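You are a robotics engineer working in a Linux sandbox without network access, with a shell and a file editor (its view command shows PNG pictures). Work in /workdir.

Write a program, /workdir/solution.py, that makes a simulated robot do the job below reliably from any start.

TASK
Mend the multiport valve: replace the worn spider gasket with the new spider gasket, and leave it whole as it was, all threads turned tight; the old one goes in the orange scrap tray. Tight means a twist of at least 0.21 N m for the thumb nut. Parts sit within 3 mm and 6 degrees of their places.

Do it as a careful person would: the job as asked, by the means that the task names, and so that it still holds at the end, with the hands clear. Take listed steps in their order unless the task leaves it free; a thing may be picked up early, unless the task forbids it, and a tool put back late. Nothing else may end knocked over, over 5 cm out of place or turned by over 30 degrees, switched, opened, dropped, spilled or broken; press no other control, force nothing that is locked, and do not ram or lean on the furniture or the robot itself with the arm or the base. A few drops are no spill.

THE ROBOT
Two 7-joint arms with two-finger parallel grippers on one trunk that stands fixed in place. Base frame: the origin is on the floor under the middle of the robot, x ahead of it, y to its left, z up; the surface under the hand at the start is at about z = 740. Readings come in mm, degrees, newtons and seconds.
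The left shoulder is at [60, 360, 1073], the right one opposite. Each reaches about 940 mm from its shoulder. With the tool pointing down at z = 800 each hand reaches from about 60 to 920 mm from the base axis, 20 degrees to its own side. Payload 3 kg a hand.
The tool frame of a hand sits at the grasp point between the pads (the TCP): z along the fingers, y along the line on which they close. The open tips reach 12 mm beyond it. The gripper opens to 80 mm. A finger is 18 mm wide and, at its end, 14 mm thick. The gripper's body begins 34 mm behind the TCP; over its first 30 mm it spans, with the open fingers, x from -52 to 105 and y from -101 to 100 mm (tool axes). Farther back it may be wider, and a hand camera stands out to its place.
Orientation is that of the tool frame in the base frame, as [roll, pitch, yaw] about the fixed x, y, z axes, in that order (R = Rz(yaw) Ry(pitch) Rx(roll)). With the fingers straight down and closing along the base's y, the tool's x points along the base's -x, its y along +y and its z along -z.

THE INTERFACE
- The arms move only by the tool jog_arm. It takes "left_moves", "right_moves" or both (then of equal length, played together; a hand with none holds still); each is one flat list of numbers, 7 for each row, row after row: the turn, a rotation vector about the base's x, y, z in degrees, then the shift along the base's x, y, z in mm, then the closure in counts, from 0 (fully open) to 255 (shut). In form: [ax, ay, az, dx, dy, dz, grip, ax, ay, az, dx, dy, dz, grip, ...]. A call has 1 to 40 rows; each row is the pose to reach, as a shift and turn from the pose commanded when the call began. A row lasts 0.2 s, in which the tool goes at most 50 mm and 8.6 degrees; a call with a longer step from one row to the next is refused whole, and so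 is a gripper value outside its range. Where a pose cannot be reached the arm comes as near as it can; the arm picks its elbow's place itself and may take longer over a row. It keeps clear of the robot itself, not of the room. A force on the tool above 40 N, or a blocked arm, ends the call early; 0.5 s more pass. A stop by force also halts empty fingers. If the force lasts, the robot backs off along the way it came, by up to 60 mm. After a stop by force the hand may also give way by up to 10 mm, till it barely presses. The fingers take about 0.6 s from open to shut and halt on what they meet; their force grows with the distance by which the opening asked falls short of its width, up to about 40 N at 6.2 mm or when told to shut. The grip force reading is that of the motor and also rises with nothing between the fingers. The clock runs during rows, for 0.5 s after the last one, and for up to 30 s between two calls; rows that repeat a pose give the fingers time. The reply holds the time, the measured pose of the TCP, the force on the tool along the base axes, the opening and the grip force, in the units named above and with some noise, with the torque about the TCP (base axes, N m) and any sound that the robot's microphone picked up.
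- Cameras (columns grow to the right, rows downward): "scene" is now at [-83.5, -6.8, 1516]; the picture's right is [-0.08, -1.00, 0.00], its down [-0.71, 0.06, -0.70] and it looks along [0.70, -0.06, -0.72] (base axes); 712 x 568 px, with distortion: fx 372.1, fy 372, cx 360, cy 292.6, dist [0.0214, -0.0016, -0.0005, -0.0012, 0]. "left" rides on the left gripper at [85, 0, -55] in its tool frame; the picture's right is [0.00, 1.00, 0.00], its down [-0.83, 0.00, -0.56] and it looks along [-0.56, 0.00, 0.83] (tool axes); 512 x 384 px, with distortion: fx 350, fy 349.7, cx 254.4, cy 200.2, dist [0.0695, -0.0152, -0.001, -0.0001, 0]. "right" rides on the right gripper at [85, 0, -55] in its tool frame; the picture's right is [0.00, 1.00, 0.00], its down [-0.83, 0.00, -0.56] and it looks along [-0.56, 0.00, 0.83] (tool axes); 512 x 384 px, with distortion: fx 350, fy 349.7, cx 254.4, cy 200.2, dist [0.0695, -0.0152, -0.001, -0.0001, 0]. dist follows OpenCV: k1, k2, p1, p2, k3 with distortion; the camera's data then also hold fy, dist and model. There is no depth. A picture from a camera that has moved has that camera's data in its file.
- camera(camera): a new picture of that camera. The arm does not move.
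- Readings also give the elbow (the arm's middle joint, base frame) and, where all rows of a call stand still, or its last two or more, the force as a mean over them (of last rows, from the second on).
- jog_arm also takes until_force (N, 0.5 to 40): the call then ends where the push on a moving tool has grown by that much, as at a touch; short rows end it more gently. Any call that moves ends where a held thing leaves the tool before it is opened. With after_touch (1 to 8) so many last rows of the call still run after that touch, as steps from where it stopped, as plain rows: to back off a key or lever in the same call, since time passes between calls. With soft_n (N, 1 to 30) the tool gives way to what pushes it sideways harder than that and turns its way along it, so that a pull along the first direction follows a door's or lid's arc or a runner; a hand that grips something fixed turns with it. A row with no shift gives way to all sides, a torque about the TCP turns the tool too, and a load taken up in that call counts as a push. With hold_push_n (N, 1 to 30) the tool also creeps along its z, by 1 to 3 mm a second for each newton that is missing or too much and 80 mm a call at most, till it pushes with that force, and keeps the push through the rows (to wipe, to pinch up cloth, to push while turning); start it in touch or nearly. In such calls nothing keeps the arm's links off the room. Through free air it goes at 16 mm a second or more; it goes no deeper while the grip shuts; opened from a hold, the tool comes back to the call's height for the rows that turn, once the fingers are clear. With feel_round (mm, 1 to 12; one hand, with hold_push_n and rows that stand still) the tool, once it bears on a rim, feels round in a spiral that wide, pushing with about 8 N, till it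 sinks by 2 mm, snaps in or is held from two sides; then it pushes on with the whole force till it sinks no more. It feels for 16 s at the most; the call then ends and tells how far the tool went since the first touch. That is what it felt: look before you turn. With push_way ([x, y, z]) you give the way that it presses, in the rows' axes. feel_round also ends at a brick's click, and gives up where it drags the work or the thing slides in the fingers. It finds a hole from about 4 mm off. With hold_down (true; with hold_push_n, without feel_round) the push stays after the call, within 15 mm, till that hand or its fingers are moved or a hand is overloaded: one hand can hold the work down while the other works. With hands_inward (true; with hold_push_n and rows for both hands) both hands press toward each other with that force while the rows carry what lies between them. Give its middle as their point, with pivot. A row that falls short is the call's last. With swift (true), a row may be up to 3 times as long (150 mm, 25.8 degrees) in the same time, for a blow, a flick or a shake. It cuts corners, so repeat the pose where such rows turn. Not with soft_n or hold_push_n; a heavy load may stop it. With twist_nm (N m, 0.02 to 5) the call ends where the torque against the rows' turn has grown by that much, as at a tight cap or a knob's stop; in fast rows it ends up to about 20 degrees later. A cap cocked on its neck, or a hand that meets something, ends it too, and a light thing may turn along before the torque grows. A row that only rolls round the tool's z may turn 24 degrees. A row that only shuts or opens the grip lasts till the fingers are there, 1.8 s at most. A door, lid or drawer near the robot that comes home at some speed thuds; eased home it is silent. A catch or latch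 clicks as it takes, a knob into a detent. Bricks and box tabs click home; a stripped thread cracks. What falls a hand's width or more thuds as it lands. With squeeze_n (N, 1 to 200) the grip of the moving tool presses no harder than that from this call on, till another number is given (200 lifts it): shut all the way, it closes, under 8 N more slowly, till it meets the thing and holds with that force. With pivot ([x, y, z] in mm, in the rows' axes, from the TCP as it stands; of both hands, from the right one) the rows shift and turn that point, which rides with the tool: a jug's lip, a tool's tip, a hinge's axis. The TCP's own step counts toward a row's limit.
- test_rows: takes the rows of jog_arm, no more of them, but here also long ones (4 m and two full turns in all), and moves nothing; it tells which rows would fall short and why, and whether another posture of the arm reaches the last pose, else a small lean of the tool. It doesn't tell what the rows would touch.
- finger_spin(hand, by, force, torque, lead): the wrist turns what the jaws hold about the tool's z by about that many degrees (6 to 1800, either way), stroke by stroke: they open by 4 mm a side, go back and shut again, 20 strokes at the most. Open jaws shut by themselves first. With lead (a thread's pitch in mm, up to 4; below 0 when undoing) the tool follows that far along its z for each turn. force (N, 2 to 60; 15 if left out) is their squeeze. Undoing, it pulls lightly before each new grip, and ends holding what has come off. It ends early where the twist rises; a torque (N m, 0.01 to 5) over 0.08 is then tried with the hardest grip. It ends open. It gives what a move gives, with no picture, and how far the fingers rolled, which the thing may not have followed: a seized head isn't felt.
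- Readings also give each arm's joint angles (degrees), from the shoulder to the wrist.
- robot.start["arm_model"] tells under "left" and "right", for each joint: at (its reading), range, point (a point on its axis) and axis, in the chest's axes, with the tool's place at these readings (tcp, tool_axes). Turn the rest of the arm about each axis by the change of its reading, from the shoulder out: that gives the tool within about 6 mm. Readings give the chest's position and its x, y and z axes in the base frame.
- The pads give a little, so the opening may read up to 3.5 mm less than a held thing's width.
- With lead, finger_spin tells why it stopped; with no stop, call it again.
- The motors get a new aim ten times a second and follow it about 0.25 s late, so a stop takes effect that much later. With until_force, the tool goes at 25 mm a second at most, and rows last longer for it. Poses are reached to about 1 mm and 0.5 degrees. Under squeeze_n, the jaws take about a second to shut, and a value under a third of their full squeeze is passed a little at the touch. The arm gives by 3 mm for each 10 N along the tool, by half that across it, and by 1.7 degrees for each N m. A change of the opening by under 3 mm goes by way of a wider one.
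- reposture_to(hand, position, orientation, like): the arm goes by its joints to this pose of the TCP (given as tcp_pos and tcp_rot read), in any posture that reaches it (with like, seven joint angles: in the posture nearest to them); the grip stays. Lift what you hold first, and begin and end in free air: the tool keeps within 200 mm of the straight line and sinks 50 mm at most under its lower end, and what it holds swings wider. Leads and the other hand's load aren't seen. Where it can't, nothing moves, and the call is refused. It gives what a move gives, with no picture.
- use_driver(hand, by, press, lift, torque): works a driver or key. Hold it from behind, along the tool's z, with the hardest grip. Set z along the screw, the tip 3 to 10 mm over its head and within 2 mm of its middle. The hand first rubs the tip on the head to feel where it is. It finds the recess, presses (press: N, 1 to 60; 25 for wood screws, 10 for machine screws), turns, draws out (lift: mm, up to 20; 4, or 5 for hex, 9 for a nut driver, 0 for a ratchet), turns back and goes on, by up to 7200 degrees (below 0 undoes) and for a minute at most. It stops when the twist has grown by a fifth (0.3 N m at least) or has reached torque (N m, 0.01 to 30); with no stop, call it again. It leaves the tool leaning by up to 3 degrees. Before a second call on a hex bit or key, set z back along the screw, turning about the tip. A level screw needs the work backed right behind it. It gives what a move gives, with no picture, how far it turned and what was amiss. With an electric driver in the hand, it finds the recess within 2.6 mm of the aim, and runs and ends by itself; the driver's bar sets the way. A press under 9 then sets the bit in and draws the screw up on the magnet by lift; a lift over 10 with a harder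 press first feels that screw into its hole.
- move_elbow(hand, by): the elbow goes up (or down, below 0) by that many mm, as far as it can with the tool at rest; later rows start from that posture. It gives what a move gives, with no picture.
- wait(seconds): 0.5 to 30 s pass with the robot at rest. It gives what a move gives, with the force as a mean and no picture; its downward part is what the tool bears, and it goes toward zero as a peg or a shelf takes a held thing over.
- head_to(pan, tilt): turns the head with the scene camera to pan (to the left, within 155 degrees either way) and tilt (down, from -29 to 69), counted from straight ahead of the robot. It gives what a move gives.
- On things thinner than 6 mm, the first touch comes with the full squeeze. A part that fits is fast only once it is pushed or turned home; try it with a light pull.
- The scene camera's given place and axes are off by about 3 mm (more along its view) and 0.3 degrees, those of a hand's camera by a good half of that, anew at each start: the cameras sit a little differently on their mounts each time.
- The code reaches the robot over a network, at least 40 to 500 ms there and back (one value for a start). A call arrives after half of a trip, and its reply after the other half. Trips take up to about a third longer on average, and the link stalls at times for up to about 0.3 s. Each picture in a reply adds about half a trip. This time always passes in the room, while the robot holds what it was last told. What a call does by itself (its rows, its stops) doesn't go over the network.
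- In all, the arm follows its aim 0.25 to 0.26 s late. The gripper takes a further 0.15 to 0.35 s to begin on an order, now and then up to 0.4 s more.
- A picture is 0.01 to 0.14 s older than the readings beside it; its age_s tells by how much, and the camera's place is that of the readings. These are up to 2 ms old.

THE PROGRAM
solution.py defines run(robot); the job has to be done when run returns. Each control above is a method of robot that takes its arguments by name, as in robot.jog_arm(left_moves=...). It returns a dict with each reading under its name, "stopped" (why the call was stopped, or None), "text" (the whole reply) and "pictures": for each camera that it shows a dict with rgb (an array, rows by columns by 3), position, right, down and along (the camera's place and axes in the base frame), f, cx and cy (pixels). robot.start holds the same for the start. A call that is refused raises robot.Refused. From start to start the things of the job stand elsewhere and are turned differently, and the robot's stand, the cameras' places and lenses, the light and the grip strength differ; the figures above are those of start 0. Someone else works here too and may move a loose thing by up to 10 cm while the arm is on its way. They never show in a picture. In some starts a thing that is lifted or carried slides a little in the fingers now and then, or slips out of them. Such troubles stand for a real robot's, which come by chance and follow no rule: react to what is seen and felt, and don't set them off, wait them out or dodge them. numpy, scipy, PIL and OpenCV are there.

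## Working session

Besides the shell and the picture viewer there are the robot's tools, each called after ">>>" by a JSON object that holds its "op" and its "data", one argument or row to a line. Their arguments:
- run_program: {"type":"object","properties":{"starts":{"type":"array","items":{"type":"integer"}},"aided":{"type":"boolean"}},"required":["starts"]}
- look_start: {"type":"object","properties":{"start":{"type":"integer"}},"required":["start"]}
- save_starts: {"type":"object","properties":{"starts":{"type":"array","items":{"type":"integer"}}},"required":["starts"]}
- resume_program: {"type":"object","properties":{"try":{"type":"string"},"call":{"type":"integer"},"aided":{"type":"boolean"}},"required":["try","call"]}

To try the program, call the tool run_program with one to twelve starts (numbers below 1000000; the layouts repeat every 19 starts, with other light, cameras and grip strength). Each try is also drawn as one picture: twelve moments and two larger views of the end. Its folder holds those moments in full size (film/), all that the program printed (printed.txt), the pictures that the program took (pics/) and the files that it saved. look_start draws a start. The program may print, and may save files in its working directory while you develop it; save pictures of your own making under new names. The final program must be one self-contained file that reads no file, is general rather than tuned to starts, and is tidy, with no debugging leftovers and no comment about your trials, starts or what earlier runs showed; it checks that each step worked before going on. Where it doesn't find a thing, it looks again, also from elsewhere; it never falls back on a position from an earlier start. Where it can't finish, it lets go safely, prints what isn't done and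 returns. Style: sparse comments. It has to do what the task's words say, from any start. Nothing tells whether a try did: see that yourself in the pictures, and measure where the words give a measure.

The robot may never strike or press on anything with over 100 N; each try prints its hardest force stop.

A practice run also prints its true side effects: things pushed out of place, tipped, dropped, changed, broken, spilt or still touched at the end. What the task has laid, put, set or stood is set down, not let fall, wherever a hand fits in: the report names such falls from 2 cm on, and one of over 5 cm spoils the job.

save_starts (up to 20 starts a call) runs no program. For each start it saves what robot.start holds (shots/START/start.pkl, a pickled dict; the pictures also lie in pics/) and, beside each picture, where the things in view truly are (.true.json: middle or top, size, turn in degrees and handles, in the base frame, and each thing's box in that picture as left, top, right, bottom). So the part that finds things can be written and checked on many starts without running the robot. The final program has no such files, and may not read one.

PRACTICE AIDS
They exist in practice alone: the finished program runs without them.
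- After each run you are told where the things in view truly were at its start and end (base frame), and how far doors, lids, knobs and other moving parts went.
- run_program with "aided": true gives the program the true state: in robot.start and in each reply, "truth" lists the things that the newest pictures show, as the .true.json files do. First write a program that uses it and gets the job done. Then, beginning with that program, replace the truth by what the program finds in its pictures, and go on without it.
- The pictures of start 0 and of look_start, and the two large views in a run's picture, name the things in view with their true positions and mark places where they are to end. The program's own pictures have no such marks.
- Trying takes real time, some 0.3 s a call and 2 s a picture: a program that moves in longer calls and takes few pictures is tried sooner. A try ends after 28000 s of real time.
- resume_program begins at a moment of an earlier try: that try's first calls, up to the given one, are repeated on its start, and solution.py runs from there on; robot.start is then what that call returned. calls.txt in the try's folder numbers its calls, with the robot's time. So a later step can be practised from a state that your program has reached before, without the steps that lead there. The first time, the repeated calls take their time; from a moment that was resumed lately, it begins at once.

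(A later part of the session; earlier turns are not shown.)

>>> {"op": "run_program", "data": {
  "starts": [114,117,118,121,122,124,125,126,129,130,131,132]
}}

```text
start 114: the program ran to its end; ended at 1256 s after 464 calls; force stops 0; side effects: none; picture: runs/027_start114/film.png
truly, at the start (base frame, mm): new spider gasket middle [660.0, -497.0, 763.0], turned -120.0 degrees; valve cover middle [696.0, -110.0, 851.0], turned -90.0 degrees; valve handle middle [644.0, -110.0, 887.0], turned -90.0 degrees; thumb nut middle [772.0, -110.0, 853.0], turned -90.0 degrees; thumb nut middle [627.0, -35.0, 853.0], turned -90.0 degrees; thumb nut middle [627.0, -186.0, 853.0], turned -90.0 degrees; scrap top [700.0, 290.0, 744.0], turned -90.0 degrees; orange scrap tray middle [700.0, 290.0, 752.0], turned -90.0 degrees
truly, at the end (base frame, mm): valve cover middle [697.0, -111.0, 851.0], turned -90.0 degrees; valve handle middle [644.0, -112.0, 888.0], turned -90.0 degrees; thumb nut middle [772.0, -110.0, 853.0], turned 90.0 degrees; thumb nut middle [627.0, -35.0, 853.0], turned 125.0 degrees; thumb nut middle [627.0, -186.0, 853.0], turned 120.0 degrees; worn spider gasket middle [700.0, 289.0, 747.0], turned -90.0 degrees; scrap top [700.0, 290.0, 744.0], turned -90.0 degrees; gasket board middle [660.0, -497.0, 750.0], turned -120.0 degrees
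Trouble: the rotor has slipped out.
Trouble: the rotor has slipped out.
Trouble: the handle is no longer where it was.
Trouble: the handle is no longer where it was.
Trouble: the handle is no longer where it was.

start 117: the program ran to its end; ended at 1063 s after 368 calls; force stops 0; side effects: none; picture: runs/027_start117/film.png
truly, at the start (base frame, mm): new spider gasket middle [662.0, -486.0, 763.0], turned -82.0 degrees; valve cover middle [696.0, -110.0, 851.0], turned -90.0 degrees; valve handle middle [644.0, -110.0, 887.0], turned -90.0 degrees; thumb nut middle [772.0, -110.0, 853.0], turned -90.0 degrees; thumb nut middle [627.0, -35.0, 853.0], turned -90.0 degrees; thumb nut middle [627.0, -185.0, 853.0], turned -90.0 degrees; scrap top [700.0, 290.0, 744.0], turned -90.0 degrees; orange scrap tray middle [700.0, 290.0, 752.0], turned -90.0 degrees
truly, at the end (base frame, mm): valve cover middle [698.0, -109.0, 851.0], turned -90.0 degrees; valve handle middle [644.0, -109.0, 888.0], turned -90.0 degrees; thumb nut middle [772.0, -110.0, 853.0], turned -82.0 degrees; thumb nut middle [627.0, -35.0, 853.0], turned 104.0 degrees; thumb nut middle [627.0, -185.0, 853.0], turned 97.0 degrees; worn spider gasket middle [697.0, 290.0, 747.0], turned -90.0 degrees; scrap top [700.0, 290.0, 744.0], turned -90.0 degrees
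Trouble: the cover is no longer where it was.

start 118: the program ran to its end; ended at 1145 s after 426 calls; force stops 0; side effects: none; picture: runs/027_start118/film.png
truly, at the start (base frame, mm): new spider gasket middle [814.0, -385.0, 763.0], turned -103.0 degrees; valve cover middle [796.0, -110.0, 851.0], turned -90.0 degrees; valve handle middle [744.0, -110.0, 887.0], turned -90.0 degrees; thumb nut middle [872.0, -110.0, 853.0], turned -90.0 degrees; thumb nut middle [727.0, -35.0, 853.0], turned -90.0 degrees; thumb nut middle [727.0, -185.0, 853.0], turned -90.0 degrees; scrap top [800.0, 290.0, 744.0], turned -90.0 degrees; orange scrap tray middle [800.0, 290.0, 752.0], turned -90.0 degrees
truly, at the end (base frame, mm): valve cover middle [795.0, -110.0, 851.0], turned -90.0 degrees; valve handle middle [743.0, -110.0, 887.0], turned -89.0 degrees; thumb nut middle [872.0, -110.0, 853.0], turned 12.0 degrees; thumb nut middle [727.0, -35.0, 853.0], turned 83.0 degrees; thumb nut middle [727.0, -185.0, 853.0], turned 122.0 degrees; worn spider gasket middle [802.0, 289.0, 747.0], turned -90.0 degrees; scrap top [801.0, 290.0, 744.0], turned -90.0 degrees

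start 121: the program ran to its end; ended at 1346 s after 492 calls; force stops 0; side effects: none; picture: runs/027_start121/film.png
truly, at the start (base frame, mm): new spider gasket middle [688.0, -323.0, 763.0], turned -115.0 degrees; valve cover middle [747.0, 40.0, 851.0], turned -90.0 degrees; valve handle middle [694.0, 40.0, 887.0], turned -90.0 degrees; thumb nut middle [822.0, 40.0, 853.0], turned -90.0 degrees; thumb nut middle [677.0, 115.0, 853.0], turned -90.0 degrees; thumb nut middle [677.0, -36.0, 853.0], turned -90.0 degrees; scrap top [750.0, 440.0, 744.0], turned -90.0 degrees; orange scrap tray middle [750.0, 440.0, 752.0], turned -90.0 degrees
truly, at the end (base frame, mm): valve cover middle [746.0, 40.0, 851.0], turned -89.0 degrees; valve handle middle [694.0, 39.0, 888.0], turned -90.0 degrees; thumb nut middle [822.0, 40.0, 853.0], turned 8.0 degrees; thumb nut middle [677.0, 115.0, 853.0], turned -69.0 degrees; thumb nut middle [677.0, -36.0, 853.0], turned 110.0 degrees; worn spider gasket middle [750.0, 439.0, 747.0], turned -18.0 degrees; scrap top [750.0, 440.0, 744.0], turned -90.0 degrees
Trouble: the thumb nut 2 has slipped out.
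Trouble: the rotor has slipped out.

start 122: the program ran to its end; ended at 1015 s after 361 calls; force stops 0; side effects: none; picture: runs/027_start122/film.png
truly, at the start (base frame, mm): new spider gasket middle [737.0, -301.0, 763.0], turned -76.0 degrees; valve cover middle [696.0, -10.0, 851.0], turned -90.0 degrees; valve handle middle [644.0, -10.0, 887.0], turned -90.0 degrees; thumb nut middle [772.0, -10.0, 853.0], turned -90.0 degrees; thumb nut middle [627.0, 65.0, 853.0], turned -90.0 degrees; thumb nut middle [627.0, -86.0, 853.0], turned -90.0 degrees; scrap top [700.0, 390.0, 744.0], turned -90.0 degrees
truly, at the end (base frame, mm): valve cover middle [697.0, -11.0, 851.0], turned -90.0 degrees; valve handle middle [644.0, -10.0, 888.0], turned -90.0 degrees; thumb nut middle [772.0, -10.0, 853.0], turned 125.0 degrees; thumb nut middle [627.0, 65.0, 853.0], turned 109.0 degrees; thumb nut middle [627.0, -86.0, 853.0], turned 97.0 degrees; worn spider gasket middle [700.0, 391.0, 747.0], turned -18.0 degrees; scrap top [700.0, 390.0, 744.0], turned -90.0 degrees

start 124: the program ran to its end; ended at 984 s after 336 calls; force stops 0; side effects: none; picture: runs/027_start124/film.png
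truly, at the start (base frame, mm): new spider gasket middle [743.0, -555.0, 763.0], turned -77.0 degrees; valve cover middle [696.0, -110.0, 851.0], turned -90.0 degrees; valve handle middle [644.0, -110.0, 887.0], turned -90.0 degrees; thumb nut middle [772.0, -110.0, 853.0], turned -90.0 degrees; thumb nut middle [627.0, -35.0, 853.0], turned -90.0 degrees; thumb nut middle [627.0, -186.0, 853.0], turned -90.0 degrees; scrap top [700.0, 290.0, 744.0], turned -90.0 degrees; orange scrap tray middle [700.0, 290.0, 752.0], turned -90.0 degrees
truly, at the end (base frame, mm): valve cover middle [697.0, -110.0, 851.0], turned -90.0 degrees; valve handle middle [643.0, -111.0, 888.0], turned -90.0 degrees; thumb nut middle [772.0, -110.0, 853.0], turned 102.0 degrees; thumb nut middle [627.0, -35.0, 853.0], turned 103.0 degrees; thumb nut middle [627.0, -186.0, 853.0], turned 115.0 degrees; worn spider gasket middle [700.0, 289.0, 747.0], turned -91.0 degrees; scrap top [700.0, 290.0, 744.0], turned -90.0 degrees

start 125: the program ran to its end; ended at 1025 s after 367 calls; force stops 0; side effects: none; picture: runs/027_start125/film.png
truly, at the start (base frame, mm): new spider gasket middle [767.0, -448.0, 763.0], turned -60.0 degrees; valve cover middle [696.0, -60.0, 851.0], turned -90.0 degrees; valve handle middle [644.0, -60.0, 887.0], turned -90.0 degrees; thumb nut middle [772.0, -60.0, 853.0], turned -90.0 degrees; thumb nut middle [627.0, 15.0, 853.0], turned -90.0 degrees; thumb nut middle [627.0, -136.0, 853.0], turned -90.0 degrees; scrap top [700.0, 340.0, 744.0], turned -90.0 degrees
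truly, at the end (base frame, mm): valve rotor middle [680.0, -61.0, 849.0], turned -90.0 degrees; valve cover middle [696.0, -61.0, 851.0], turned -90.0 degrees; valve handle middle [644.0, -60.0, 888.0], turned -90.0 degrees; thumb nut middle [772.0, -60.0, 853.0], turned 85.0 degrees; thumb nut middle [627.0, 15.0, 853.0], turned 81.0 degrees; thumb nut middle [627.0, -136.0, 853.0], turned 110.0 degrees; worn spider gasket middle [698.0, 340.0, 747.0], turned -90.0 degrees; scrap top [700.0, 340.0, 744.0], turned -90.0 degrees

start 126: the program ran to its end; ended at 1497 s after 535 calls; force stops 1, the hardest at 40 N; side effects: none; picture: runs/027_start126/film.png
truly, at the start (base frame, mm): new spider gasket middle [783.0, -326.0, 763.0], turned -80.0 degrees; valve cover middle [796.0, -60.0, 851.0], turned -90.0 degrees; valve handle middle [744.0, -60.0, 887.0], turned -90.0 degrees; thumb nut middle [872.0, -60.0, 853.0], turned -90.0 degrees; thumb nut middle [727.0, 15.0, 853.0], turned -90.0 degrees; thumb nut middle [727.0, -135.0, 853.0], turned -90.0 degrees; scrap top [800.0, 340.0, 744.0], turned -90.0 degrees; orange scrap tray middle [800.0, 340.0, 752.0], turned -90.0 degrees
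truly, at the end (base frame, mm): valve cover middle [797.0, -60.0, 851.0], turned -90.0 degrees; valve handle middle [743.0, -60.0, 888.0], turned -89.0 degrees; thumb nut middle [872.0, -60.0, 853.0], turned -61.0 degrees; thumb nut middle [727.0, 15.0, 853.0], turned 52.0 degrees; thumb nut middle [727.0, -135.0, 853.0], turned 101.0 degrees; worn spider gasket middle [801.0, 341.0, 747.0], turned -91.0 degrees; scrap top [800.0, 340.0, 744.0], turned -90.0 degrees
Trouble: the rotor has slipped out.
Trouble: the fingers have missed the rotor.
Trouble: the thumb nut 2 has slipped out.

start 129: the program ran to its end; ended at 924 s after 284 calls; force stops 0; side effects: none; picture: runs/027_start129/film.png
truly, at the start (base frame, mm): new spider gasket middle [761.0, -419.0, 763.0], turned -96.0 degrees; valve cover middle [746.0, -110.0, 851.0], turned -90.0 degrees; valve handle middle [694.0, -110.0, 887.0], turned -90.0 degrees; thumb nut middle [822.0, -110.0, 853.0], turned -90.0 degrees; thumb nut middle [677.0, -35.0, 853.0], turned -90.0 degrees; thumb nut middle [677.0, -185.0, 853.0], turned -90.0 degrees; scrap top [750.0, 290.0, 744.0], turned -90.0 degrees; orange scrap tray middle [750.0, 290.0, 752.0], turned -90.0 degrees
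truly, at the end (base frame, mm): valve rotor middle [731.0, -110.0, 849.0], turned -90.0 degrees; valve cover middle [748.0, -110.0, 851.0], turned -90.0 degrees; valve handle middle [628.0, -315.0, 752.0], turned 0.0 degrees; thumb nut middle [719.0, -750.0, 757.0], turned 73.0 degrees; thumb nut middle [798.0, 130.0, 757.0], turned 166.0 degrees; thumb nut middle [817.0, -353.0, 755.0], turned -17.0 degrees; worn spider gasket middle [751.0, 292.0, 747.0], turned -90.0 degrees; scrap top [750.0, 290.0, 744.0], turned -90.0 degrees
Trouble: the thumb nut 3 has slipped out.
Trouble: the hands cannot get at the thumb nut 3.
Trouble: the hands cannot get at the thumb nut 3.
Trouble: the hands cannot get at the thumb nut 3.
Trouble: the hands cannot get at the thumb nut 3.
Trouble: the hands cannot get at the thumb nut 3.
Trouble: the hands cannot get at the thumb nut 3.
Trouble: the hands cannot get at the thumb nut 3.
Stopped: the trouble keeps coming back. Not done: put on the thumb nut 3, put on the thumb nut 2, put on the thumb nut 1, put on the handle.

start 130: the program ran to its end; ended at 1265 s after 390 calls; force stops 0; side effects: none; picture: runs/027_start130/film.png
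truly, at the start (base frame, mm): new spider gasket middle [778.0, -493.0, 763.0], turned -72.0 degrees; valve cover middle [746.0, -110.0, 851.0], turned -90.0 degrees; valve handle middle [694.0, -110.0, 887.0], turned -90.0 degrees; thumb nut middle [822.0, -110.0, 853.0], turned -90.0 degrees; thumb nut middle [677.0, -35.0, 853.0], turned -90.0 degrees; thumb nut middle [677.0, -186.0, 853.0], turned -90.0 degrees; scrap top [750.0, 290.0, 744.0], turned -90.0 degrees; orange scrap tray middle [750.0, 290.0, 752.0], turned -90.0 degrees
truly, at the end (base frame, mm): valve cover middle [746.0, -110.0, 851.0], turned -89.0 degrees; valve handle middle [693.0, -111.0, 888.0], turned -90.0 degrees; thumb nut middle [822.0, -110.0, 853.0], turned 104.0 degrees; thumb nut middle [677.0, -35.0, 853.0], turned 45.0 degrees; thumb nut middle [677.0, -186.0, 853.0], turned 81.0 degrees; worn spider gasket middle [751.0, 289.0, 747.0], turned -90.0 degrees; scrap top [750.0, 290.0, 744.0], turned -90.0 degrees
Trouble: the rotor has slipped out.
Trouble: the hand cannot get at the handle.

start 131: the program ran to its end; ended at 1250 s after 429 calls; force stops 0; side effects: none; picture: runs/027_start131/film.png
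truly, at the start (base frame, mm): new spider gasket middle [753.0, -397.0, 763.0], turned -123.0 degrees; valve cover middle [697.0, 40.0, 851.0], turned -90.0 degrees; valve handle middle [644.0, 40.0, 887.0], turned -90.0 degrees; thumb nut middle [772.0, 40.0, 853.0], turned -90.0 degrees; thumb nut middle [627.0, 115.0, 853.0], turned -90.0 degrees; thumb nut middle [627.0, -36.0, 853.0], turned -90.0 degrees; scrap top [700.0, 440.0, 744.0], turned -90.0 degrees; orange scrap tray middle [700.0, 440.0, 752.0], turned -90.0 degrees; leaflet middle [918.0, -44.0, 873.0], turned -87.0 degrees
truly, at the end (base frame, mm): valve cover middle [696.0, 40.0, 851.0], turned -90.0 degrees; valve handle middle [643.0, 41.0, 887.0], turned -90.0 degrees; thumb nut middle [772.0, 40.0, 853.0], turned 113.0 degrees; thumb nut middle [627.0, 115.0, 853.0], turned 111.0 degrees; thumb nut middle [627.0, -36.0, 853.0], turned 111.0 degrees; worn spider gasket middle [699.0, 441.0, 747.0], turned -18.0 degrees; scrap top [700.0, 440.0, 744.0], turned -90.0 degrees
Trouble: the fingers have missed the rotor.
Trouble: the fingers have missed the rotor.
Trouble: the thumb nut 2 is no longer where it was.

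start 132: the program ran to its end; ended at 1109 s after 409 calls; force stops 0; side effects: none; picture: runs/027_start132/film.png
truly, at the start (base frame, mm): new spider gasket middle [663.0, -371.0, 763.0], turned -82.0 degrees; valve cover middle [696.0, -60.0, 851.0], turned -90.0 degrees; valve handle middle [644.0, -60.0, 887.0], turned -90.0 degrees; thumb nut middle [772.0, -60.0, 853.0], turned -90.0 degrees; thumb nut middle [627.0, 15.0, 853.0], turned -90.0 degrees; thumb nut middle [627.0, -136.0, 853.0], turned -90.0 degrees; scrap top [700.0, 340.0, 744.0], turned -90.0 degrees; gasket board middle [662.0, -371.0, 750.0], turned -82.0 degrees; orange scrap tray middle [700.0, 340.0, 752.0], turned -90.0 degrees
truly, at the end (base frame, mm): valve cover middle [696.0, -61.0, 851.0], turned -90.0 degrees; valve handle middle [644.0, -61.0, 888.0], turned -90.0 degrees; thumb nut middle [772.0, -60.0, 853.0], turned 106.0 degrees; thumb nut middle [627.0, 15.0, 853.0], turned -112.0 degrees; thumb nut middle [627.0, -136.0, 853.0], turned 104.0 degrees; worn spider gasket middle [702.0, 340.0, 747.0], turned -90.0 degrees; scrap top [701.0, 340.0, 744.0], turned -90.0 degrees
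Trouble: the thumb nut 2 has slipped out.
```

```bash
cd /workdir; ls; ls runs | tail -20; wc -l src/*; cat dev/build.sh; cat dev/ev.sh
```

```text
__pycache__
dev
log.txt
old
pics
runs
shots
solution.py
src
start0
025_start1
025_start14
025_start6
025_start9
026_start2
026_start22
026_start24
026_start32
027_start114
027_start117
027_start118
027_start121
027_start122
027_start124
027_start125
027_start126
027_start129
027_start130
027_start131
027_start132
   99 src/a_head.py
  266 src/b_vis.py
  204 src/c_parts.py
  156 src/d_arm.py
  724 src/e_job.py
 1449 total
#!/bin/bash
cd /workdir
if [ "$1" = final ]; then cat src/*.py > solution.py; else cat src/*.py dev/proxy.py dev/tail.py $1 > solution.py; fi
python3 -m py_compile solution.py && wc -l solution.py
#!/bin/bash
grep -v '^#\|^     >>\|   pair' /workdir/runs/$1/log.txt | grep "MISHAP\|DROP\|FUMBLE\|found\|option\|RECOV\|still held${2:+\|$2}" | sed 's/np.float64//g;s/array//g;s/\(\.[0-9]\)[0-9]\{4,\}\(e-[0-9]*\)\?/\1/g;s/  */ /g' | uniq | cut -c1-190
```

```bash
cd /workdir; cat src/a_head.py src/b_vis.py
```

```text
"""Replace the spider gasket of a multiport valve.

Lengths are in mm and angles in degrees. A pose is a 4 x 4 matrix. A part's frame has its origin
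on its axis at its foot; the valve's frame lies on the table with x toward the FILTER mark.
"""
import cv2
import numpy as np
from scipy.interpolate import RegularGridInterpolator
from scipy.ndimage import map_coordinates, maximum_filter1d
from scipy.spatial.transform import Rotation

UP = np.array([0.0, 0.0, 1.0])


# ---------------------------------------------------------------- geometry

def polar(r, angle, z=0.0):
    a = np.radians(angle)
    return np.array([r * np.cos(a), r * np.sin(a), z])


def wrap(angle, period=360.0):
    return (angle + period / 2) % period - period / 2


def pose_at(p, yaw=0.0):
    T = np.eye(4)
    T[:3, :3] = Rotation.from_euler('z', yaw, degrees=True).as_matrix()
    T[:3, 3] = p
    return T


def tool_at(p, yaw=0.0, lean=0.0):
    """Fingers down, closing across the heading yaw; lean tips them toward that heading."""
    T = pose_at(p)
    T[:3, :3] = Rotation.from_euler('ZY', [yaw, 180 - lean], degrees=True).as_matrix()
    return T


def nudge(v):
    T = pose_at(v[:3])
    T[:3, :3] = Rotation.from_rotvec(v[3:], degrees=True).as_matrix()
    return T


def inv(T):
    return np.linalg.inv(T)


def apply(T, P):
    return np.asarray(P, float) @ T[:3, :3].T + T[:3, 3]


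def yaw_of(T):
    return np.degrees(np.arctan2(-T[0, 1], T[1, 1]))


def tilt_of(T):
    return np.degrees(np.arccos(np.clip(T[2, 2], -1, 1)))


def lean_of(tool):
    return np.degrees(np.arctan2(tool[:3, 2] @ polar(1, yaw_of(tool)), -tool[2, 2]))


def flat(v):
    return float(np.hypot(v[0], v[1]))


def apart(A, B):
    return flat(A[:3, 3] - B[:3, 3])


def raised(T, height):
    return pose_at(UP * height) @ T


def levelled(T, z):
    return pose_at((*T[:2, 3], z), yaw_of(T))


def turned(T, angles):
    return [T @ pose_at(0, angle) for angle in angles]


def placed(posts, T):
    """Posts are upright cylinders (x, y, radius, top) that stand for a thing's bulk."""
    x, y, r, top = np.array(posts, float).reshape(-1, 4).T
    head, foot = apply(T, np.c_[x, y, top]), apply(T, np.c_[x, y, np.minimum(top, 0)])
    return np.c_[head[:, :2], r, np.maximum(head, foot)[:, 2] + r * flat(T[:3, 2])]


def beside(points, posts):
    return np.linalg.norm(points[:, None, :2] - posts[:, :2], axis=2) - posts[:, 2]


def clearance(points, posts):
    return np.maximum(beside(points, posts), points[:, None, 2] - posts[:, 3]).min()


# ---------------------------------------------------------------- outlines

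class Wall:
    """An upright wall from z0 to z1 (None: that edge is left out); the cue is higher inside it."""

    def __init__(self, points, normals, z0, z1, cue):
        self.points, self.normals = (np.c_[np.asarray(v, float), np.zeros(len(v))] for v in (points, normals))
        self.along, self.z0, self.z1, self.cue = np.cross(UP, self.normals), z0, z1, cue

    def outline(self, eye):
        """Points on its silhouette, with the way along it and the way out."""
        faces = ((eye[:2] - self.points[:, :2]) * self.normals[:, :2]).sum(1) > 0
        rows = []
        for z, outward in ((self.z0, -1), (self.z1, 1)):
            if z is not None:
                shown = faces != ((eye[2] - z) * outward > 0)
                rows.append(np.hstack([self.points + UP * z, self.along, self.normals + UP * outward / 20])[shown])
        return np.vstack(rows)


class Rod:
    """The two flanks of an upright cylinder."""

    def __init__(self, r, z0, z1, cue):
        self.r, self.z, self.cue = r, np.linspace(z0, z1, 10), cue

    def outline(self, eye):
        toward = np.degrees(np.arctan2(eye[1], eye[0]))
        aside = np.degrees(np.arccos(min(1.0, self.r / max(flat(eye), 1e-6))))
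        N = np.repeat([polar(1, toward + s * aside) for s in (-1, 1)], len(self.z), 0)
        return np.hstack([N * self.r + np.outer(np.tile(self.z, 2), UP), np.tile(UP, (len(N), 1)), N])


class Under:
    """A shape that is partly hidden by a disc of radius r at height z."""

    def __init__(self, shape, r, z):
        self.shape, self.r, self.z, self.cue = shape, r, z, shape.cue

    def outline(self, eye):
        rows = self.shape.outline(eye)
        P = rows[:, :3]
        through = P + (eye - P) * (self.z - P[:, 2:]) / np.maximum(eye[2] - P[:, 2:], 1e-3)
        return rows[np.linalg.norm(through[:, :2], axis=1) > self.r]


class Line:
    """A straight edge of a sheet."""

    def __init__(self, a, b, normal, cue):
        along = np.subtract(b, a) / np.linalg.norm(np.subtract(b, a))
        self.rows, self.cue = np.array([[*p, *along, *normal] for p in np.linspace(a, b, 40)]), cue

    def outline(self, eye):
        return self.rows


def arc(r, z0, z1, cue, centre=(0, 0, 0), span=(0, 360), inward=False, gap=3.0):
    count = max(2, int(np.radians(span[1] - span[0]) * r / gap))
    a = np.radians(span[0] + (np.arange(count) + 0.5) / count * (span[1] - span[0]))
    N = np.c_[np.cos(a), np.sin(a)]
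    return Wall(N * r + centre[:2], -N if inward else N, z0, z1, cue)


def sides(corners, z0, z1, cue, turn=0.0, gap=3.0):
    """Straight walls through the corners, with the inside on their left."""
    corners = np.asarray(corners, float) @ pose_at(0, turn)[:2, :2].T
    points, normals = [], []
    for a, b in zip(corners, corners[1:]):
        length = flat(b - a)
        count = max(1, int(length / gap))
        points += [a + (b - a) * (i + 0.5) / count for i in range(count)]
        normals += [np.array([b[1] - a[1], a[0] - b[0]]) / length] * count
    return Wall(points, normals, z0, z1, cue)


def bar(x0, x1, half, z0, z1, cue, turn=0.0, gap=3.0):
    return [sides([(x0, -half), (x1, -half)], z0, z1, cue, turn, gap),
            sides([(x1, half), (x0, half)], z0, z1, cue, turn, gap)]


def trace(model, pose, eye, project):
    """For each cue: the points of a model's outline, where they are projected to and the way out there."""
    eye = apply(inv(pose), eye)
    for cue in sorted({shape.cue for shape in model}):
        P, along, out = np.hsplit(np.vstack([shape.outline(eye) for shape in model if shape.cue == cue]), 3)
        uv, along, out = np.vsplit(project(apply(pose, np.vstack([P, P + along / 5, P + out / 5]))), 3)
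        n = (along - uv)[:, ::-1] * (1, -1)
        n *= (np.sign(((out - uv) * n).sum(1)) / (np.linalg.norm(n, axis=1) + 1e-9))[:, None]
        yield cue, P, uv, n


# ---------------------------------------------------------------- pictures

def camera_pose(picture):
    T = pose_at(picture['position'])
    u, _, vt = np.linalg.svd(np.array([picture[k] for k in ('right', 'down', 'along')], float).T)
    T[:3, :3] = u @ vt
    return T


class View:
    """A picture. mount is the correction to its camera's place, shared by that camera's pictures."""

    def __init__(self, picture, mount, tool=None, opening=80.0):
        self.rgb = cv2.GaussianBlur(np.asarray(picture['rgb'], np.float32), (0, 0), 0.7)
        self.given = camera_pose(picture)
        self.focal = np.array([picture['f'], picture.get('fy', picture['f'])], float)
        self.centre = np.array([picture['cx'], picture['cy']], float)
        self.dist = np.asarray(picture.get('dist', np.zeros(5)), float)
        self.mount, self.tool, self.cues = mount, tool, {}
        self.clear = np.zeros(self.rgb.shape[:2], np.uint8)
        self.clear[3:-3, 3:-3] = 1
        if tool is not None:
            for s in (-1, 1):
                finger = [(x, s * (opening / 2 + y), z) for x in (-10, 10)
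                          for y, z in ((-1.5, 13), (15, 13), (15, -4), (-1.5, -30), (34, -30))]
                hull = cv2.convexHull(self.project(apply(tool, finger)).round().astype(np.int32))
                cv2.fillConvexPoly(self.clear, hull, 0)

    @property
    def camera(self):
        return self.given @ nudge(self.mount)

    def project(self, P, camera=None):
        q = apply(inv(self.camera if camera is None else camera), P)
        x, y = np.clip(q[..., :2] / np.maximum(q[..., 2:], 1.0), -1.6, 1.6).T
        k1, k2, p1, p2, k3 = self.dist
        r2 = x * x + y * y
        k = 1 + r2 * (k1 + r2 * (k2 + r2 * k3))
        return np.stack([x * k + 2 * p1 * x * y + p2 * (r2 + 2 * x * x),
                         y * k + 2 * p2 * x * y + p1 * (r2 + 2 * y * y)]).T * self.focal + self.centre

    def cue(self, name):
        if name not in self.cues:
            r, g, b = np.moveaxis(self.rgb, 2, 0)
            total = r + g + b + 30
            self.cues[name] = {
                'red': lambda: (r - g) / total * 1.5,
                'blue': lambda: (b - np.maximum(r, g)) / total * 1.5,
                'azure': lambda: cv2.morphologyEx(self.cue('blue').clip(0.09), cv2.MORPH_OPEN, np.ones((5, 5))),
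                'cool': lambda: (b - r) / total * 1.5,
                'warm': lambda: (r - b) / total * 1.5,
                'pale': lambda: np.sqrt(b / 255),
                'light': lambda: np.log(total) / 2,
                'dim': lambda: -np.log(r + 10) / 2,
            }[name]()
        return self.cues[name]

    def sample(self, image, uv):
        return map_coordinates(image, [uv[..., 1], uv[..., 0]], order=1, mode='nearest')

    def sees(self, uv):
        return map_coordinates(self.clear, [uv[..., 1], uv[..., 0]], order=0, mode='constant') > 0

    def overhead(self, name, centre, half, cell):
        """The cue on the level plane through centre, and where it is seen; x runs along the rows."""
        ticks = np.arange(-int(half / cell), int(half / cell) + 1) * cell
        x, y = np.meshgrid(ticks, ticks)
        uv = self.project(np.c_[x.ravel(), y.ravel(), np.zeros(x.size)] + centre).reshape(x.shape + (2,))
        return self.sample(self.cue(name), uv).astype(np.float32), self.sees(uv)


def edges(view, model, pose, reach):
    """Model points, their normals in the picture and the edges found within reach pixels."""
    steps = np.arange(-reach - 1, reach + 1.01, 0.5)
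    near = np.arange(-2.5, 2.51, 0.5)
    found = []
    for cue, P, uv, n in trace(model, pose, view.camera[:3, 3], view.project):
        seen = view.sees(uv + 3 * n) & view.sees(uv - 3 * n)
        P, uv, n, each = P[seen], uv[seen], n[seen], np.arange(seen.sum())
        line = uv[:, None] + steps[:, None] * n[:, None]
        profile = view.sample(view.cue(cue), line)
        drop = (profile[:, :-4] - profile[:, 4:]) * view.sees(line[:, 2:-2])
        i = np.argmax(drop * (1 - 0.5 * (steps[2:-2] / reach) ** 2), 1)
        strength = ((drop[each, i] - 0.025) / 0.04).clip(0, 1)
        # The cue picks the edge; the plain colour step places it without bias.
        line = line[each, i + 2][:, None] + near[:, None] * n[:, None]
        colour = np.dstack([view.sample(view.rgb[..., k], line) for k in range(3)])
        level = (colour * (colour[:, :1] - colour[:, -1:])).sum(2)
        drop = level[:, :-2] - level[:, 2:]
        i = drop[:, 1:-1].argmax(1) + 1
        a, b, c = (drop[each, i + k] for k in (-1, 0, 1))
        rest = 0.25 * ((a - c) / np.minimum(a - 2 * b + c, -1e-6)).clip(-1, 1)
        found.append(np.c_[P, n, line[each, i + 1] + rest[:, None] * n, strength])
    return np.vstack(found)


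def misses(view, pose, found):
    return ((view.project(apply(pose, found[:, :3])) - found[:, 5:7]) * found[:, 3:5]).sum(1)


def agreement(view, model, pose):
    """The share of a model's outline that a view bears out; little of it may be out of sight."""
    found = edges(view, model, pose, 2.5)
    whole = sum(len(P) for _, P, _, _ in trace(model, pose, view.camera[:3, 3], view.project))
    return np.sum((np.abs(misses(view, pose, found)) < 1.3) & (found[:, 7] > 0.5)) / max(len(found), 0.8 * whole)


def fit(views, model, pose, slack, frame=None, mounts=(), reaches=(10, 6, 4, 2.5, 2.5)):
    """The pose that lays the model on the edges in the views, and the share of it that agrees.

    slack is the expected error along and about the axes of frame; mounts are refined as well.
    """
    frame = pose if frame is None else frame
    spread = np.concatenate([slack] + [[1.8, 1.8, 1.8, 0.18, 0.18, 0.18]] * len(mounts))
    x = np.concatenate([np.zeros(6)] + list(mounts))

    def moved(v):
        for i, mount in enumerate(mounts):
            mount[:] = v[6 * i + 6:6 * i + 12]
        return frame @ nudge(v[:6]) @ inv(frame) @ pose

    def errors(v):
        T = moved(v)
        return np.concatenate([misses(view, T, e) for view, e in zip(views, found)])

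    for reach in reaches:
        found = [edges(view, model, moved(x), reach) for view in views]
        strength = np.concatenate([e[:, 7] for e in found])
        if len(strength) < 12:
            return moved(x), 0.0
        r = errors(x)
        J = np.array([errors(x + 1e-3 * d) - r for d in np.eye(len(x))]).T / 1e-3
        step = np.zeros(len(x))
        for scale in np.geomspace(reach / 2, max(0.6, reach / 5), 8):
            w = strength / (1 + ((r + J @ step) / scale) ** 2) ** 2
            step = -np.linalg.solve(J.T @ (J * w[:, None]) + np.diag(spread ** -2.0), J.T @ (w * r) + x / spread ** 2)
        x = x + step
    return moved(x), float(np.mean((np.abs(errors(x)) < 1.3) & (strength > 0.5)))


def search(view, model, guesses, radius, cell=1.5, count=1):
    """Shifts the guesses, which lie at one place, on the level by up to radius; gives the best matches."""
    eye = view.camera[:3, 3]
    points = np.vstack([P for _, P, _, _ in trace(model, guesses[0], eye, view.project)])
    level = apply(guesses[0], points)[:, 2].mean()
    centre = np.array([*guesses[0][:2, 3], level])

    def on_level(P):
        return (eye + (P - eye) * ((level - eye[2]) / np.minimum(P[:, 2:] - eye[2], -1)) - centre)[:, :2] / cell

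    size = int((np.linalg.norm(points[:, :2], axis=1).max() + 30) / cell)
    slopes = {}
    for cue in {shape.cue for shape in model}:
        image, seen = view.overhead(cue, centre, (int(radius / cell) + size + 0.5) * cell, cell)
        image = cv2.GaussianBlur(image, (0, 0), 1.0)
        g = np.dstack([cv2.Sobel(image, cv2.CV_32F, 1, 0), cv2.Sobel(image, cv2.CV_32F, 0, 1)]) / 8
        g *= (cv2.erode(seen.astype(np.uint8), np.ones((3, 3))) / (np.linalg.norm(g, axis=2) + 0.03))[..., None]
        slopes[cue] = g.astype(np.float32)
    best, which = -1.0, 0
    for k, guess in enumerate(guesses):
        score, total = 0, 0
        for cue, _, at, n in trace(model, guess, eye, on_level):
            stamp = np.zeros((2 * size + 1, 2 * size + 1, 2), np.float32)
            np.add.at(stamp, tuple((at.round().astype(int) + size).clip(0, 2 * size).T[::-1]), -n)
            score, total = score + cv2.matchTemplate(slopes[cue], stamp, cv2.TM_CCORR), total + len(n)
        best, which = np.maximum(best, score / total), np.where(score / total > best, k, which)
    matches = []
    for _ in range(count):
        j, i = np.unravel_index(best.argmax(), best.shape)
        shift = (np.array([i, j]) - best.shape[0] // 2) * cell
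        matches.append((pose_at([*shift, 0]) @ guesses[which[j, i]], float(best[j, i])))
        cv2.circle(best, (int(i), int(j)), int(20 / cell), -1, -1)
    return matches
```

```bash
cd /workdir; cat src/c_parts.py src/d_arm.py
```

```text
# ---------------------------------------------------------------- the parts' shapes

NUT_ANGLES = (0, 125, -125)
STUD_CIRCLE = 92.0
NUT_TOP = 130.0

VALVE = [arc(69.3, 109.6, 109.6, 'pale')]
VALVE += [arc(14.3, 116.7, 129.8, 'blue', polar(STUD_CIRCLE, a), gap=2) for a in NUT_ANGLES]

HANDLE = (bar(-100, -16, 10.3, 7.5, 21.2, 'red') + bar(-8, 8, 13.9, 1, 23.8, 'red', gap=2)
          + [sides([(-103.6, 6), (-103.6, -6)], 2, 21.2, 'red', gap=1.5),
             sides([(14, -7.3), (31.8, 0), (14, 7.3)], 13.2, 23.8, 'red', gap=2)]
          + [arc(6, 1, 23.8, 'red', (7.9, s * 7.9), sorted((s * 20, s * 90)), gap=2) for s in (-1, 1)])
HANDLE_HELD = (bar(-70, -16, 10.1, 7.5, 21.2, 'red', gap=1.5)
               + [sides([(-12.8, -6), (-12.8, 6)], 23, 23, 'pale', gap=0.6)])

NUT = [arc(14.3, 20.7, 33.8, 'blue', gap=1.5), Rod(14.6, 21.5, 33, 'blue')]
NUT_WHOLE = [arc(14.3, 20.7, 33.8, 'azure', gap=1.5), Rod(14.6, 21.5, 33, 'azure')]
NUT_WHOLE += [Under(shank, 16, 20.7) for shank in (Rod(9, 0.5, 17, 'warm'), arc(8.8, 0, None, 'warm', gap=1.5))]
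NUT_HELD = [arc(14.6, 20.7, None, 'blue', gap=1), Rod(9, 0.5, 11, 'warm'), arc(8.8, 0, None, 'warm', gap=0.7)]

COVER = [arc(69.3, 21.6, 21.6, 'pale')]
COVER += [wall for a in NUT_ANGLES for wall in bar(77, 99, 13, 0, 8, 'cool', a, gap=1.5)]
COVER += [sides([(104, -8), (104, 8)], 0, 8, 'cool', a, gap=1.5) for a in NUT_ANGLES]
COVER_HELD = COVER + [sides([(-52.2, 19.8), (-56.3, 19.8)], 21.6, 21.6, 'blue', gap=0.3),
                      sides([(-56.3, -20.2), (-52.2, -20.2)], 21.6, 21.6, 'blue', gap=0.3)]

ROTOR = [arc(62.9, None, 11.8, 'pale', gap=2), arc(55.5, 14.4, 22.6, 'blue', span=(157, 203), gap=1.5),
         sides([(-47.4, -22.8), (-25.6, -11.9), (-25.6, 11.9), (-47.4, 22.8)], 14.4, 22.6, 'blue', gap=1.5)]


def spider(z0, z1, cue):
    walls = [arc(62.3, z0, z1, cue)]
    for a in range(0, 360, 72):
        walls += bar(16, 52, 3.2, z0, z1, cue, a)
        walls += [arc(55.1, z0, z1, cue, span=(a + 7, a + 65), inward=True),
                  arc(12.9, z0, z1, cue, span=(a + 20, a + 52))]
    return walls


GASKET, GASKET_FACE, GASKET_HELD = spider(1, 7.1, 'cool'), spider(7.1, 7.1, 'light'), spider(1, 7.1, 'dim')

TRAY = [sides([(87, -72), (87, 72)], 2, 25, 'red', a, gap=5) for a in range(0, 360, 90)]

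LEAFLET = [Line((0, -210, 2), (0, 210, 2), (-1, 0, 0), 'pale')]
LEAFLET += [Line((0, 210 * s, 2), (45, 210 * s, 125), (0, s, 0), 'pale') for s in (-1, 1)]

BODY_POSTS = [(0, 0, 66, 56)] + [(*polar(69.5, a)[:2], 5, 88) for a in range(0, 360, 9)]
BODY_POSTS += [(x, y, 42, 6) for x in (-67, 0, 67) for y in (-67, 0, 67)]
BODY_POSTS += [(*polar(90, a)[:2], 29, 64) for a in (-90, 0, 90)]
BODY_POSTS += [(*polar(STUD_CIRCLE, a)[:2], r, top) for a in NUT_ANGLES for r, top in ((16, 88), (5, 109))]
BOARD_POSTS = [(0, 0, 100, 0)]
LEAFLET_POSTS = [(20 * k + 20, y, 25, 54 * k + 54) for k in range(5) for y in range(-210, 211, 30)]


# ---------------------------------------------------------------- the loose things

class Thing:
    """Something that can be seen, and that someone may move."""
    symmetry = 360
    slack = (4, 4, 0.5, 0.3, 0.3, 4)
    sure = 0.6

    def __init__(self, name):
        self.name, self.pose, self.fitted = name, None, False


class Tray(Thing):
    outline, symmetry, sure, floor = TRAY, 90, 0.4, 4
    posts = [(x, y, 12, 25) for x in range(-84, 85, 21) for y in range(-84, 85, 21) if 84 in (abs(x), abs(y))]
    posts += [(0, 0, 95, floor)]


class Part(Thing):
    """A part of the valve.

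    grips are (place, yaw) on it; jaws is the opening to come with, width the one that it reads.
    level is the height of its seat, entry how far over that it first meets the valve.
    leeway is how far across, too high, tilted and turned it may lie at a place.
    slide is how it may shift in the fingers, in the tool's axes.
    tilts are those that it may have after a fall; askew is how far off its axis a hand may hold it.
    plain is the share of its outline that must show; aside is how far from the valve it is looked at in the hand.
    astray counts the tries that have failed at it.
    """
    leans, parked = (0, 12, 22), (0,)
    leeway, slide = (2.5, 2.5, 5, 4), (3, 0.4, 3, 0.2, 3, 0.5)
    tilts, askew = (0, 25), 45
    round_grip, run, turn_step, plain, aside = False, 0.0, 12, 0.45, 0

    def __init__(self, name):
        super().__init__(name)
        self.arm = self.seat = self.goal = self.grip = None
        self.astray = 0
        self.size = sum(r * r for _, _, r, _ in self.posts)
        self.hull = np.array([polar(r, a) + (x, y, z) for x, y, r, top in self.posts
                              for a in range(0, 360, 30) for z in (0, top)])

    @property
    def top(self):
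        return apply(self.pose, self.hull)[:, 2].max()

    def middle(self, pose):
        return apply(pose, self.hull.mean(0))

    def outline_at(self, pose):
        return self.outline

    def outline_held(self):
        return self.outline

    def lies_at(self, goal):
        miss = inv(goal) @ self.pose
        errors = (flat(miss[:3, 3]), max(miss[2, 3], -miss[2, 3] - self.run), tilt_of(miss),
                  abs(wrap(yaw_of(miss), self.symmetry)))
        return bool(np.all(np.less(errors, self.leeway)))

    def holds(self):
        """Every grip that can hold it."""
        turns = range(0, 360, 30 if self.round_grip else 180)
        return [T @ tool_at(self.grips[0][0], self.grips[0][1] + turn, lean)
                for T in turned(np.eye(4), range(0, 360, 360 if self.round_grip else self.symmetry))
                for turn in turns for lean in range(-self.askew, self.askew + 1, 15)]


class Handle(Part):
    outline, parked, plain = HANDLE, (0, 45, -45, 90, -90), 0.6
    posts = [(x, 0, 14, 24) for x in range(-92, 21, 16)]
    grips, jaws, width = [((0, 0, 14.5), 0)], 45, 25.4
    level, entry = 137.2, 14

    def outline_held(self):
        return HANDLE_HELD


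class Nut(Part):
    """Its seat is on the end of the stud; turned is how far it is screwed down from there."""
    outline, symmetry, leans = NUT, 30, (0, -30)
    slack, slide = (4, 4, 0.3, 0.01, 0.01, 0.01), (3, 0.4, 3, 0.2, 3, 0.01)
    leeway, tilts, askew = (3.5, 3.5, 15, 16), (0, 82, 45, 180), 180
    posts = [(0, 0, 15, 34)]
    grips, jaws, width, round_grip = [((0, 0, 24), 0)], 41, 28.6, True
    level, entry = 103.0, 6
    pitch, run, thread, turn_step = 1.25, 7.0, 2200, 30
    turned = thread

    def outline_at(self, pose):
        return NUT_WHOLE

    def outline_held(self):
        return NUT_HELD if lean_of(self.grip) > -15 else NUT_HELD[:1]


class Cover(Part):
    outline, slide = COVER, (3, 0.4, 3, 0.2, 3, 3)
    posts = [(0, 0, 73, 22), (0, 0, 22, 47)] + [(*polar(90, a)[:2], 17, 8) for a in NUT_ANGLES]
    grips, jaws, width, round_grip = [((0, 0, 41), 0)], 62, 43.5, True
    level, entry = 88.0, 48

    def outline_held(self):
        return COVER_HELD


class Rotor(Part):
    outline = ROTOR
    posts = [(0, 0, 62, 21), (0, 0, 14, 38), (0, 0, 9, 84)]
    grips, jaws, width, round_grip = [((0, 0, 79), 90), ((0, 0, 79), -90)], 34, 16.7, True
    level, entry = 67.0, 22


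class Gasket(Part):
    outline, symmetry, slack, plain = GASKET, 72, (4, 4, 3, 3, 3, 4), 0.55
    posts = [(0, 0, 62, 7)]
    grips, jaws, width = [((32, 0, 12.5), 180)], 18, 6.0
    level, entry, aside = 60.0, 28, 170

    def outline_at(self, pose):
        return GASKET_FACE if pose[2, 3] > self.seat[2, 3] - 25 else GASKET

    def outline_held(self):
        return GASKET_HELD


def fit_freely(views, part, pose):
    """The part's pose, which may be tilted, and the least agreement among the views."""
    model, frame = part.outline_at(pose), pose_at(part.middle(pose))
    pose, _ = fit(views, model, pose, (8, 8, 12, 10, 10, 8), frame, reaches=(10 * len(views), 8, 5, 3, 2.5, 2.5))
    return pose, min(agreement(view, model, pose) for view in views)


def sightings(view, part, floor, top):
    """The poses, tilted or not, in which a view may show a part near floor and under top."""
    for tilt in part.tilts:
        headings = np.linspace(0, 360, max(1, round(18 * np.sin(np.radians(tilt)))), endpoint=False)
        turns = yaw_of(part.pose) + np.arange(-part.symmetry / 2, part.symmetry / 2, part.turn_step)
        turns = turns[np.abs(turns - yaw_of(part.pose)) < (40 if tilt else 181)]
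        poses = [T for a in headings for T in turned(nudge([0, 0, 0, *polar(tilt, a)]), turns)]
        matches = []
        for level in np.arange(0, top - floor[2] + 14, 28) - apply(poses[0], part.hull)[:, 2].min():
            guesses = [pose_at(floor + UP * level) @ T for T in poses]
            matches += search(view, part.outline_at(guesses[0]), guesses, 200, 2.5, 4)
        matches.sort(key=lambda match: -match[1])
        yield from (fit_freely([view], part, guess) for guess, _ in matches[:12])


# ---------------------------------------------------------------- arms

HAND = np.array([(x, y, z) for y in np.linspace(-101, 101, 19) for x, z in ((-20, -34.5), (0, -34.5), (20, -34.5),
                                                                           (-32, -60), (32, -60))]
                + [(x, y, z) for x, z in ((-53, -43), (-37, -43), (70, -47), (88, -47), (106, -47))
                   for y in (-14, 0, 14)])


def fingers(jaws):
    return np.array([(x, s * (jaws / 2 + y), z) for x in (-9, 9) for s in (-1, 1)
                     for y, z in ((0, 12), (14, 12), (16, -8), (30, -28))])


class Mishap(Exception):
    """A step has not worked."""


class Impasse(Exception):
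    """Trying again would not help."""


class Arm:
    """One arm. It keeps the commanded place, yaw and lean; the yaw is not wrapped."""

    def __init__(self, robot, side):
        self.robot, self.side = robot, side
        self.sign = 1 if side == 'left' else -1
        self.shoulder = np.array([60.0, 360.0 * self.sign, 1073.0])
        self.mount = np.zeros(6)
        self.reply = robot.start
        self.jaws, self.load = 80.0, None
        self.eye = inv(self.tool) @ camera_pose(robot.start['pictures'][side])
        self.sync()

    def reading(self, name):
        return np.array(self.reply[f'{self.side}_{name}'], float)

    @property
    def tool(self):
        T = pose_at(self.reading('tcp_pos'))
        T[:3, :3] = Rotation.from_euler('xyz', self.reading('tcp_rot'), degrees=True).as_matrix()
        return T

    @property
    def opening(self):
        return float(self.reading('grip_width'))

    @property
    def bulk(self):
        """Points on the hand and on its load, in the tool frame."""
        if self.load is None:
            return np.vstack([HAND, fingers(80), fingers(20)])
        return np.vstack([HAND, fingers(self.load.width), apply(inv(self.load.grip), self.load.hull)])

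    def bearing(self, p):
        return np.degrees(np.arctan2(p[1] - self.shoulder[1], p[0] - self.shoulder[0]))

    def yaw_range(self, p):
        """The yaws that the wrist allows with the fingers down."""
        return self.bearing(p) + np.array([-195.0, 103.0] if self.sign > 0 else [-103.0, 195.0])

    def spare(self, T):
        """How much reach is left at a tool pose."""
        d = T[:3, 3] - self.shoulder
        along = d @ T[:3, 2]
        return 716 - np.hypot(np.sqrt(max(d @ d - along ** 2, 0)) - 88, along - 207)

    def aim(self, T):
        """A tool pose as place, yaw and lean."""
        middle = self.yaw_range(T[:3, 3]).mean()
        return T[:3, 3].copy(), middle + wrap(yaw_of(T) - middle), lean_of(T)

    def ease(self, T):
        """How far a tool pose is inside the arm's reach and the wrist's range, and how unhandy it is."""
        p, yaw, lean = self.aim(T)
        low, high = self.yaw_range(p)
        handy = self.bearing(p) - (180 * self.sign if lean < -15 else 0)
        spare = self.spare(T)
        return min(spare - 1.5, yaw - low, high - yaw), abs(yaw - handy) / 15 + 2 * max(0, 12 - spare)

    def sync(self):
        self.p, yaw, self.lean = self.aim(self.tool)
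        near = self.bearing(self.p) + self.sign * self.reading('joint angles')[6]
        self.yaw, self.turn = near + wrap(yaw - near), self.tool[:3, :3]

    def encode(self, rows):
        numbers, last = [], np.zeros(3)
        for p, yaw, lean, jaws in rows:
            v = Rotation.from_matrix(tool_at(0, yaw, lean)[:3, :3] @ self.turn.T).as_rotvec(degrees=True)
            other = v * (1 - 360 / max(np.linalg.norm(v), 1e-6))
            last = min(v, other, key=lambda u: np.linalg.norm(u - last))
            numbers += [*last, *(p - self.p), np.clip(255 * (1 - jaws / 80), 0, 255)]
        return {f'{self.side}_moves': [float(x) for x in numbers]}

    def play(self, rows, **options):
        """Runs rows of (place, yaw, lean, jaws); tells whether they ran without a stop."""
        for i in range(0, len(rows), 40):
            self.reply = self.robot.jog_arm(**self.encode(rows[i:i + 40]), **options)
            p, self.yaw, self.lean, self.jaws = rows[i:i + 40][-1]
            self.p, self.turn = np.array(p, float), tool_at(0, self.yaw, self.lean)[:3, :3]
            stopped = bool(self.reply['stopped'])
            if stopped or 'out of reach' in self.reply['text'] or 'hold_push_n' in options:
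                self.sync()
            if self.load and self.opening < 0.5 * self.load.width:
                raise Mishap(f'the {self.unload().name} has slipped out')
            if stopped:
                return False
        return True

    def unload(self):
        part, self.load = self.load, None
        part.pose = self.tool @ inv(part.grip)
        return part

    def leg(self, rows, p=None, yaw=None, lean=None, jaws=None, step=45.0, turn=8.0, rest=0):
        """rows, followed by a straight leg and some rows at rest."""
        start = rows[-1] if rows else (self.p, self.yaw, self.lean, self.jaws)
        end = [old if new is None else new for old, new in zip(start, (p, yaw, lean, jaws))]
        shift, swing, tip = np.asarray(end[0], float) - start[0], end[1] - start[1], end[2] - start[2]
        n = max(1, int(np.ceil(max(np.linalg.norm(shift) / step, np.hypot(swing, tip) / turn) - 1e-6)))
        return rows + [(start[0] + shift * f, start[1] + swing * f, start[2] + tip * f, end[3])
                       for f in [(i + 1) / n for i in range(n)] + [1.0] * rest]

    def go(self, p=None, yaw=None, lean=None, jaws=None, step=45.0, turn=8.0, rest=0, **options):
        return self.play(self.leg([], p, yaw, lean, jaws, step, turn, rest), **options)

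    def rises(self, top, **options):
        """Goes up to a point; tells whether the hand has really got there."""
        return self.go(top, **options) and self.tool[2, 3] > top[2] - 3

    def set_jaws(self, jaws):
        self.play(self.leg(self.leg([]), jaws=min(jaws, 80)))

    def reaches(self, way):
        rows = []
        for point in way:
            rows = self.leg(rows, point[:3], *point[3:], step=200, turn=30)
        return 'fall short' not in self.robot.test_rows(**self.encode(rows))['text']

    def settle(self, T):
        """Corrects the measured pose of the tool to T."""
        for _ in range(2):
            miss = inv(T) @ self.tool
            self.sync()
            if np.linalg.norm(miss[:3, 3]) < 0.7 and max(tilt_of(miss), abs(yaw_of(miss))) < 0.45:
                return
            self.go(*self.aim(T), step=15, rest=1)

    def snap(self):
        picture = self.robot.camera(camera=self.side)['pictures'][self.side]
        return View(picture, self.mount, camera_pose(picture) @ inv(self.eye), self.opening)

    def viewpoint(self, target, distance, yaw, lean=0.0):
        return tool_at(target - apply(tool_at(0, yaw, lean) @ self.eye, UP * distance), yaw, lean)
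```

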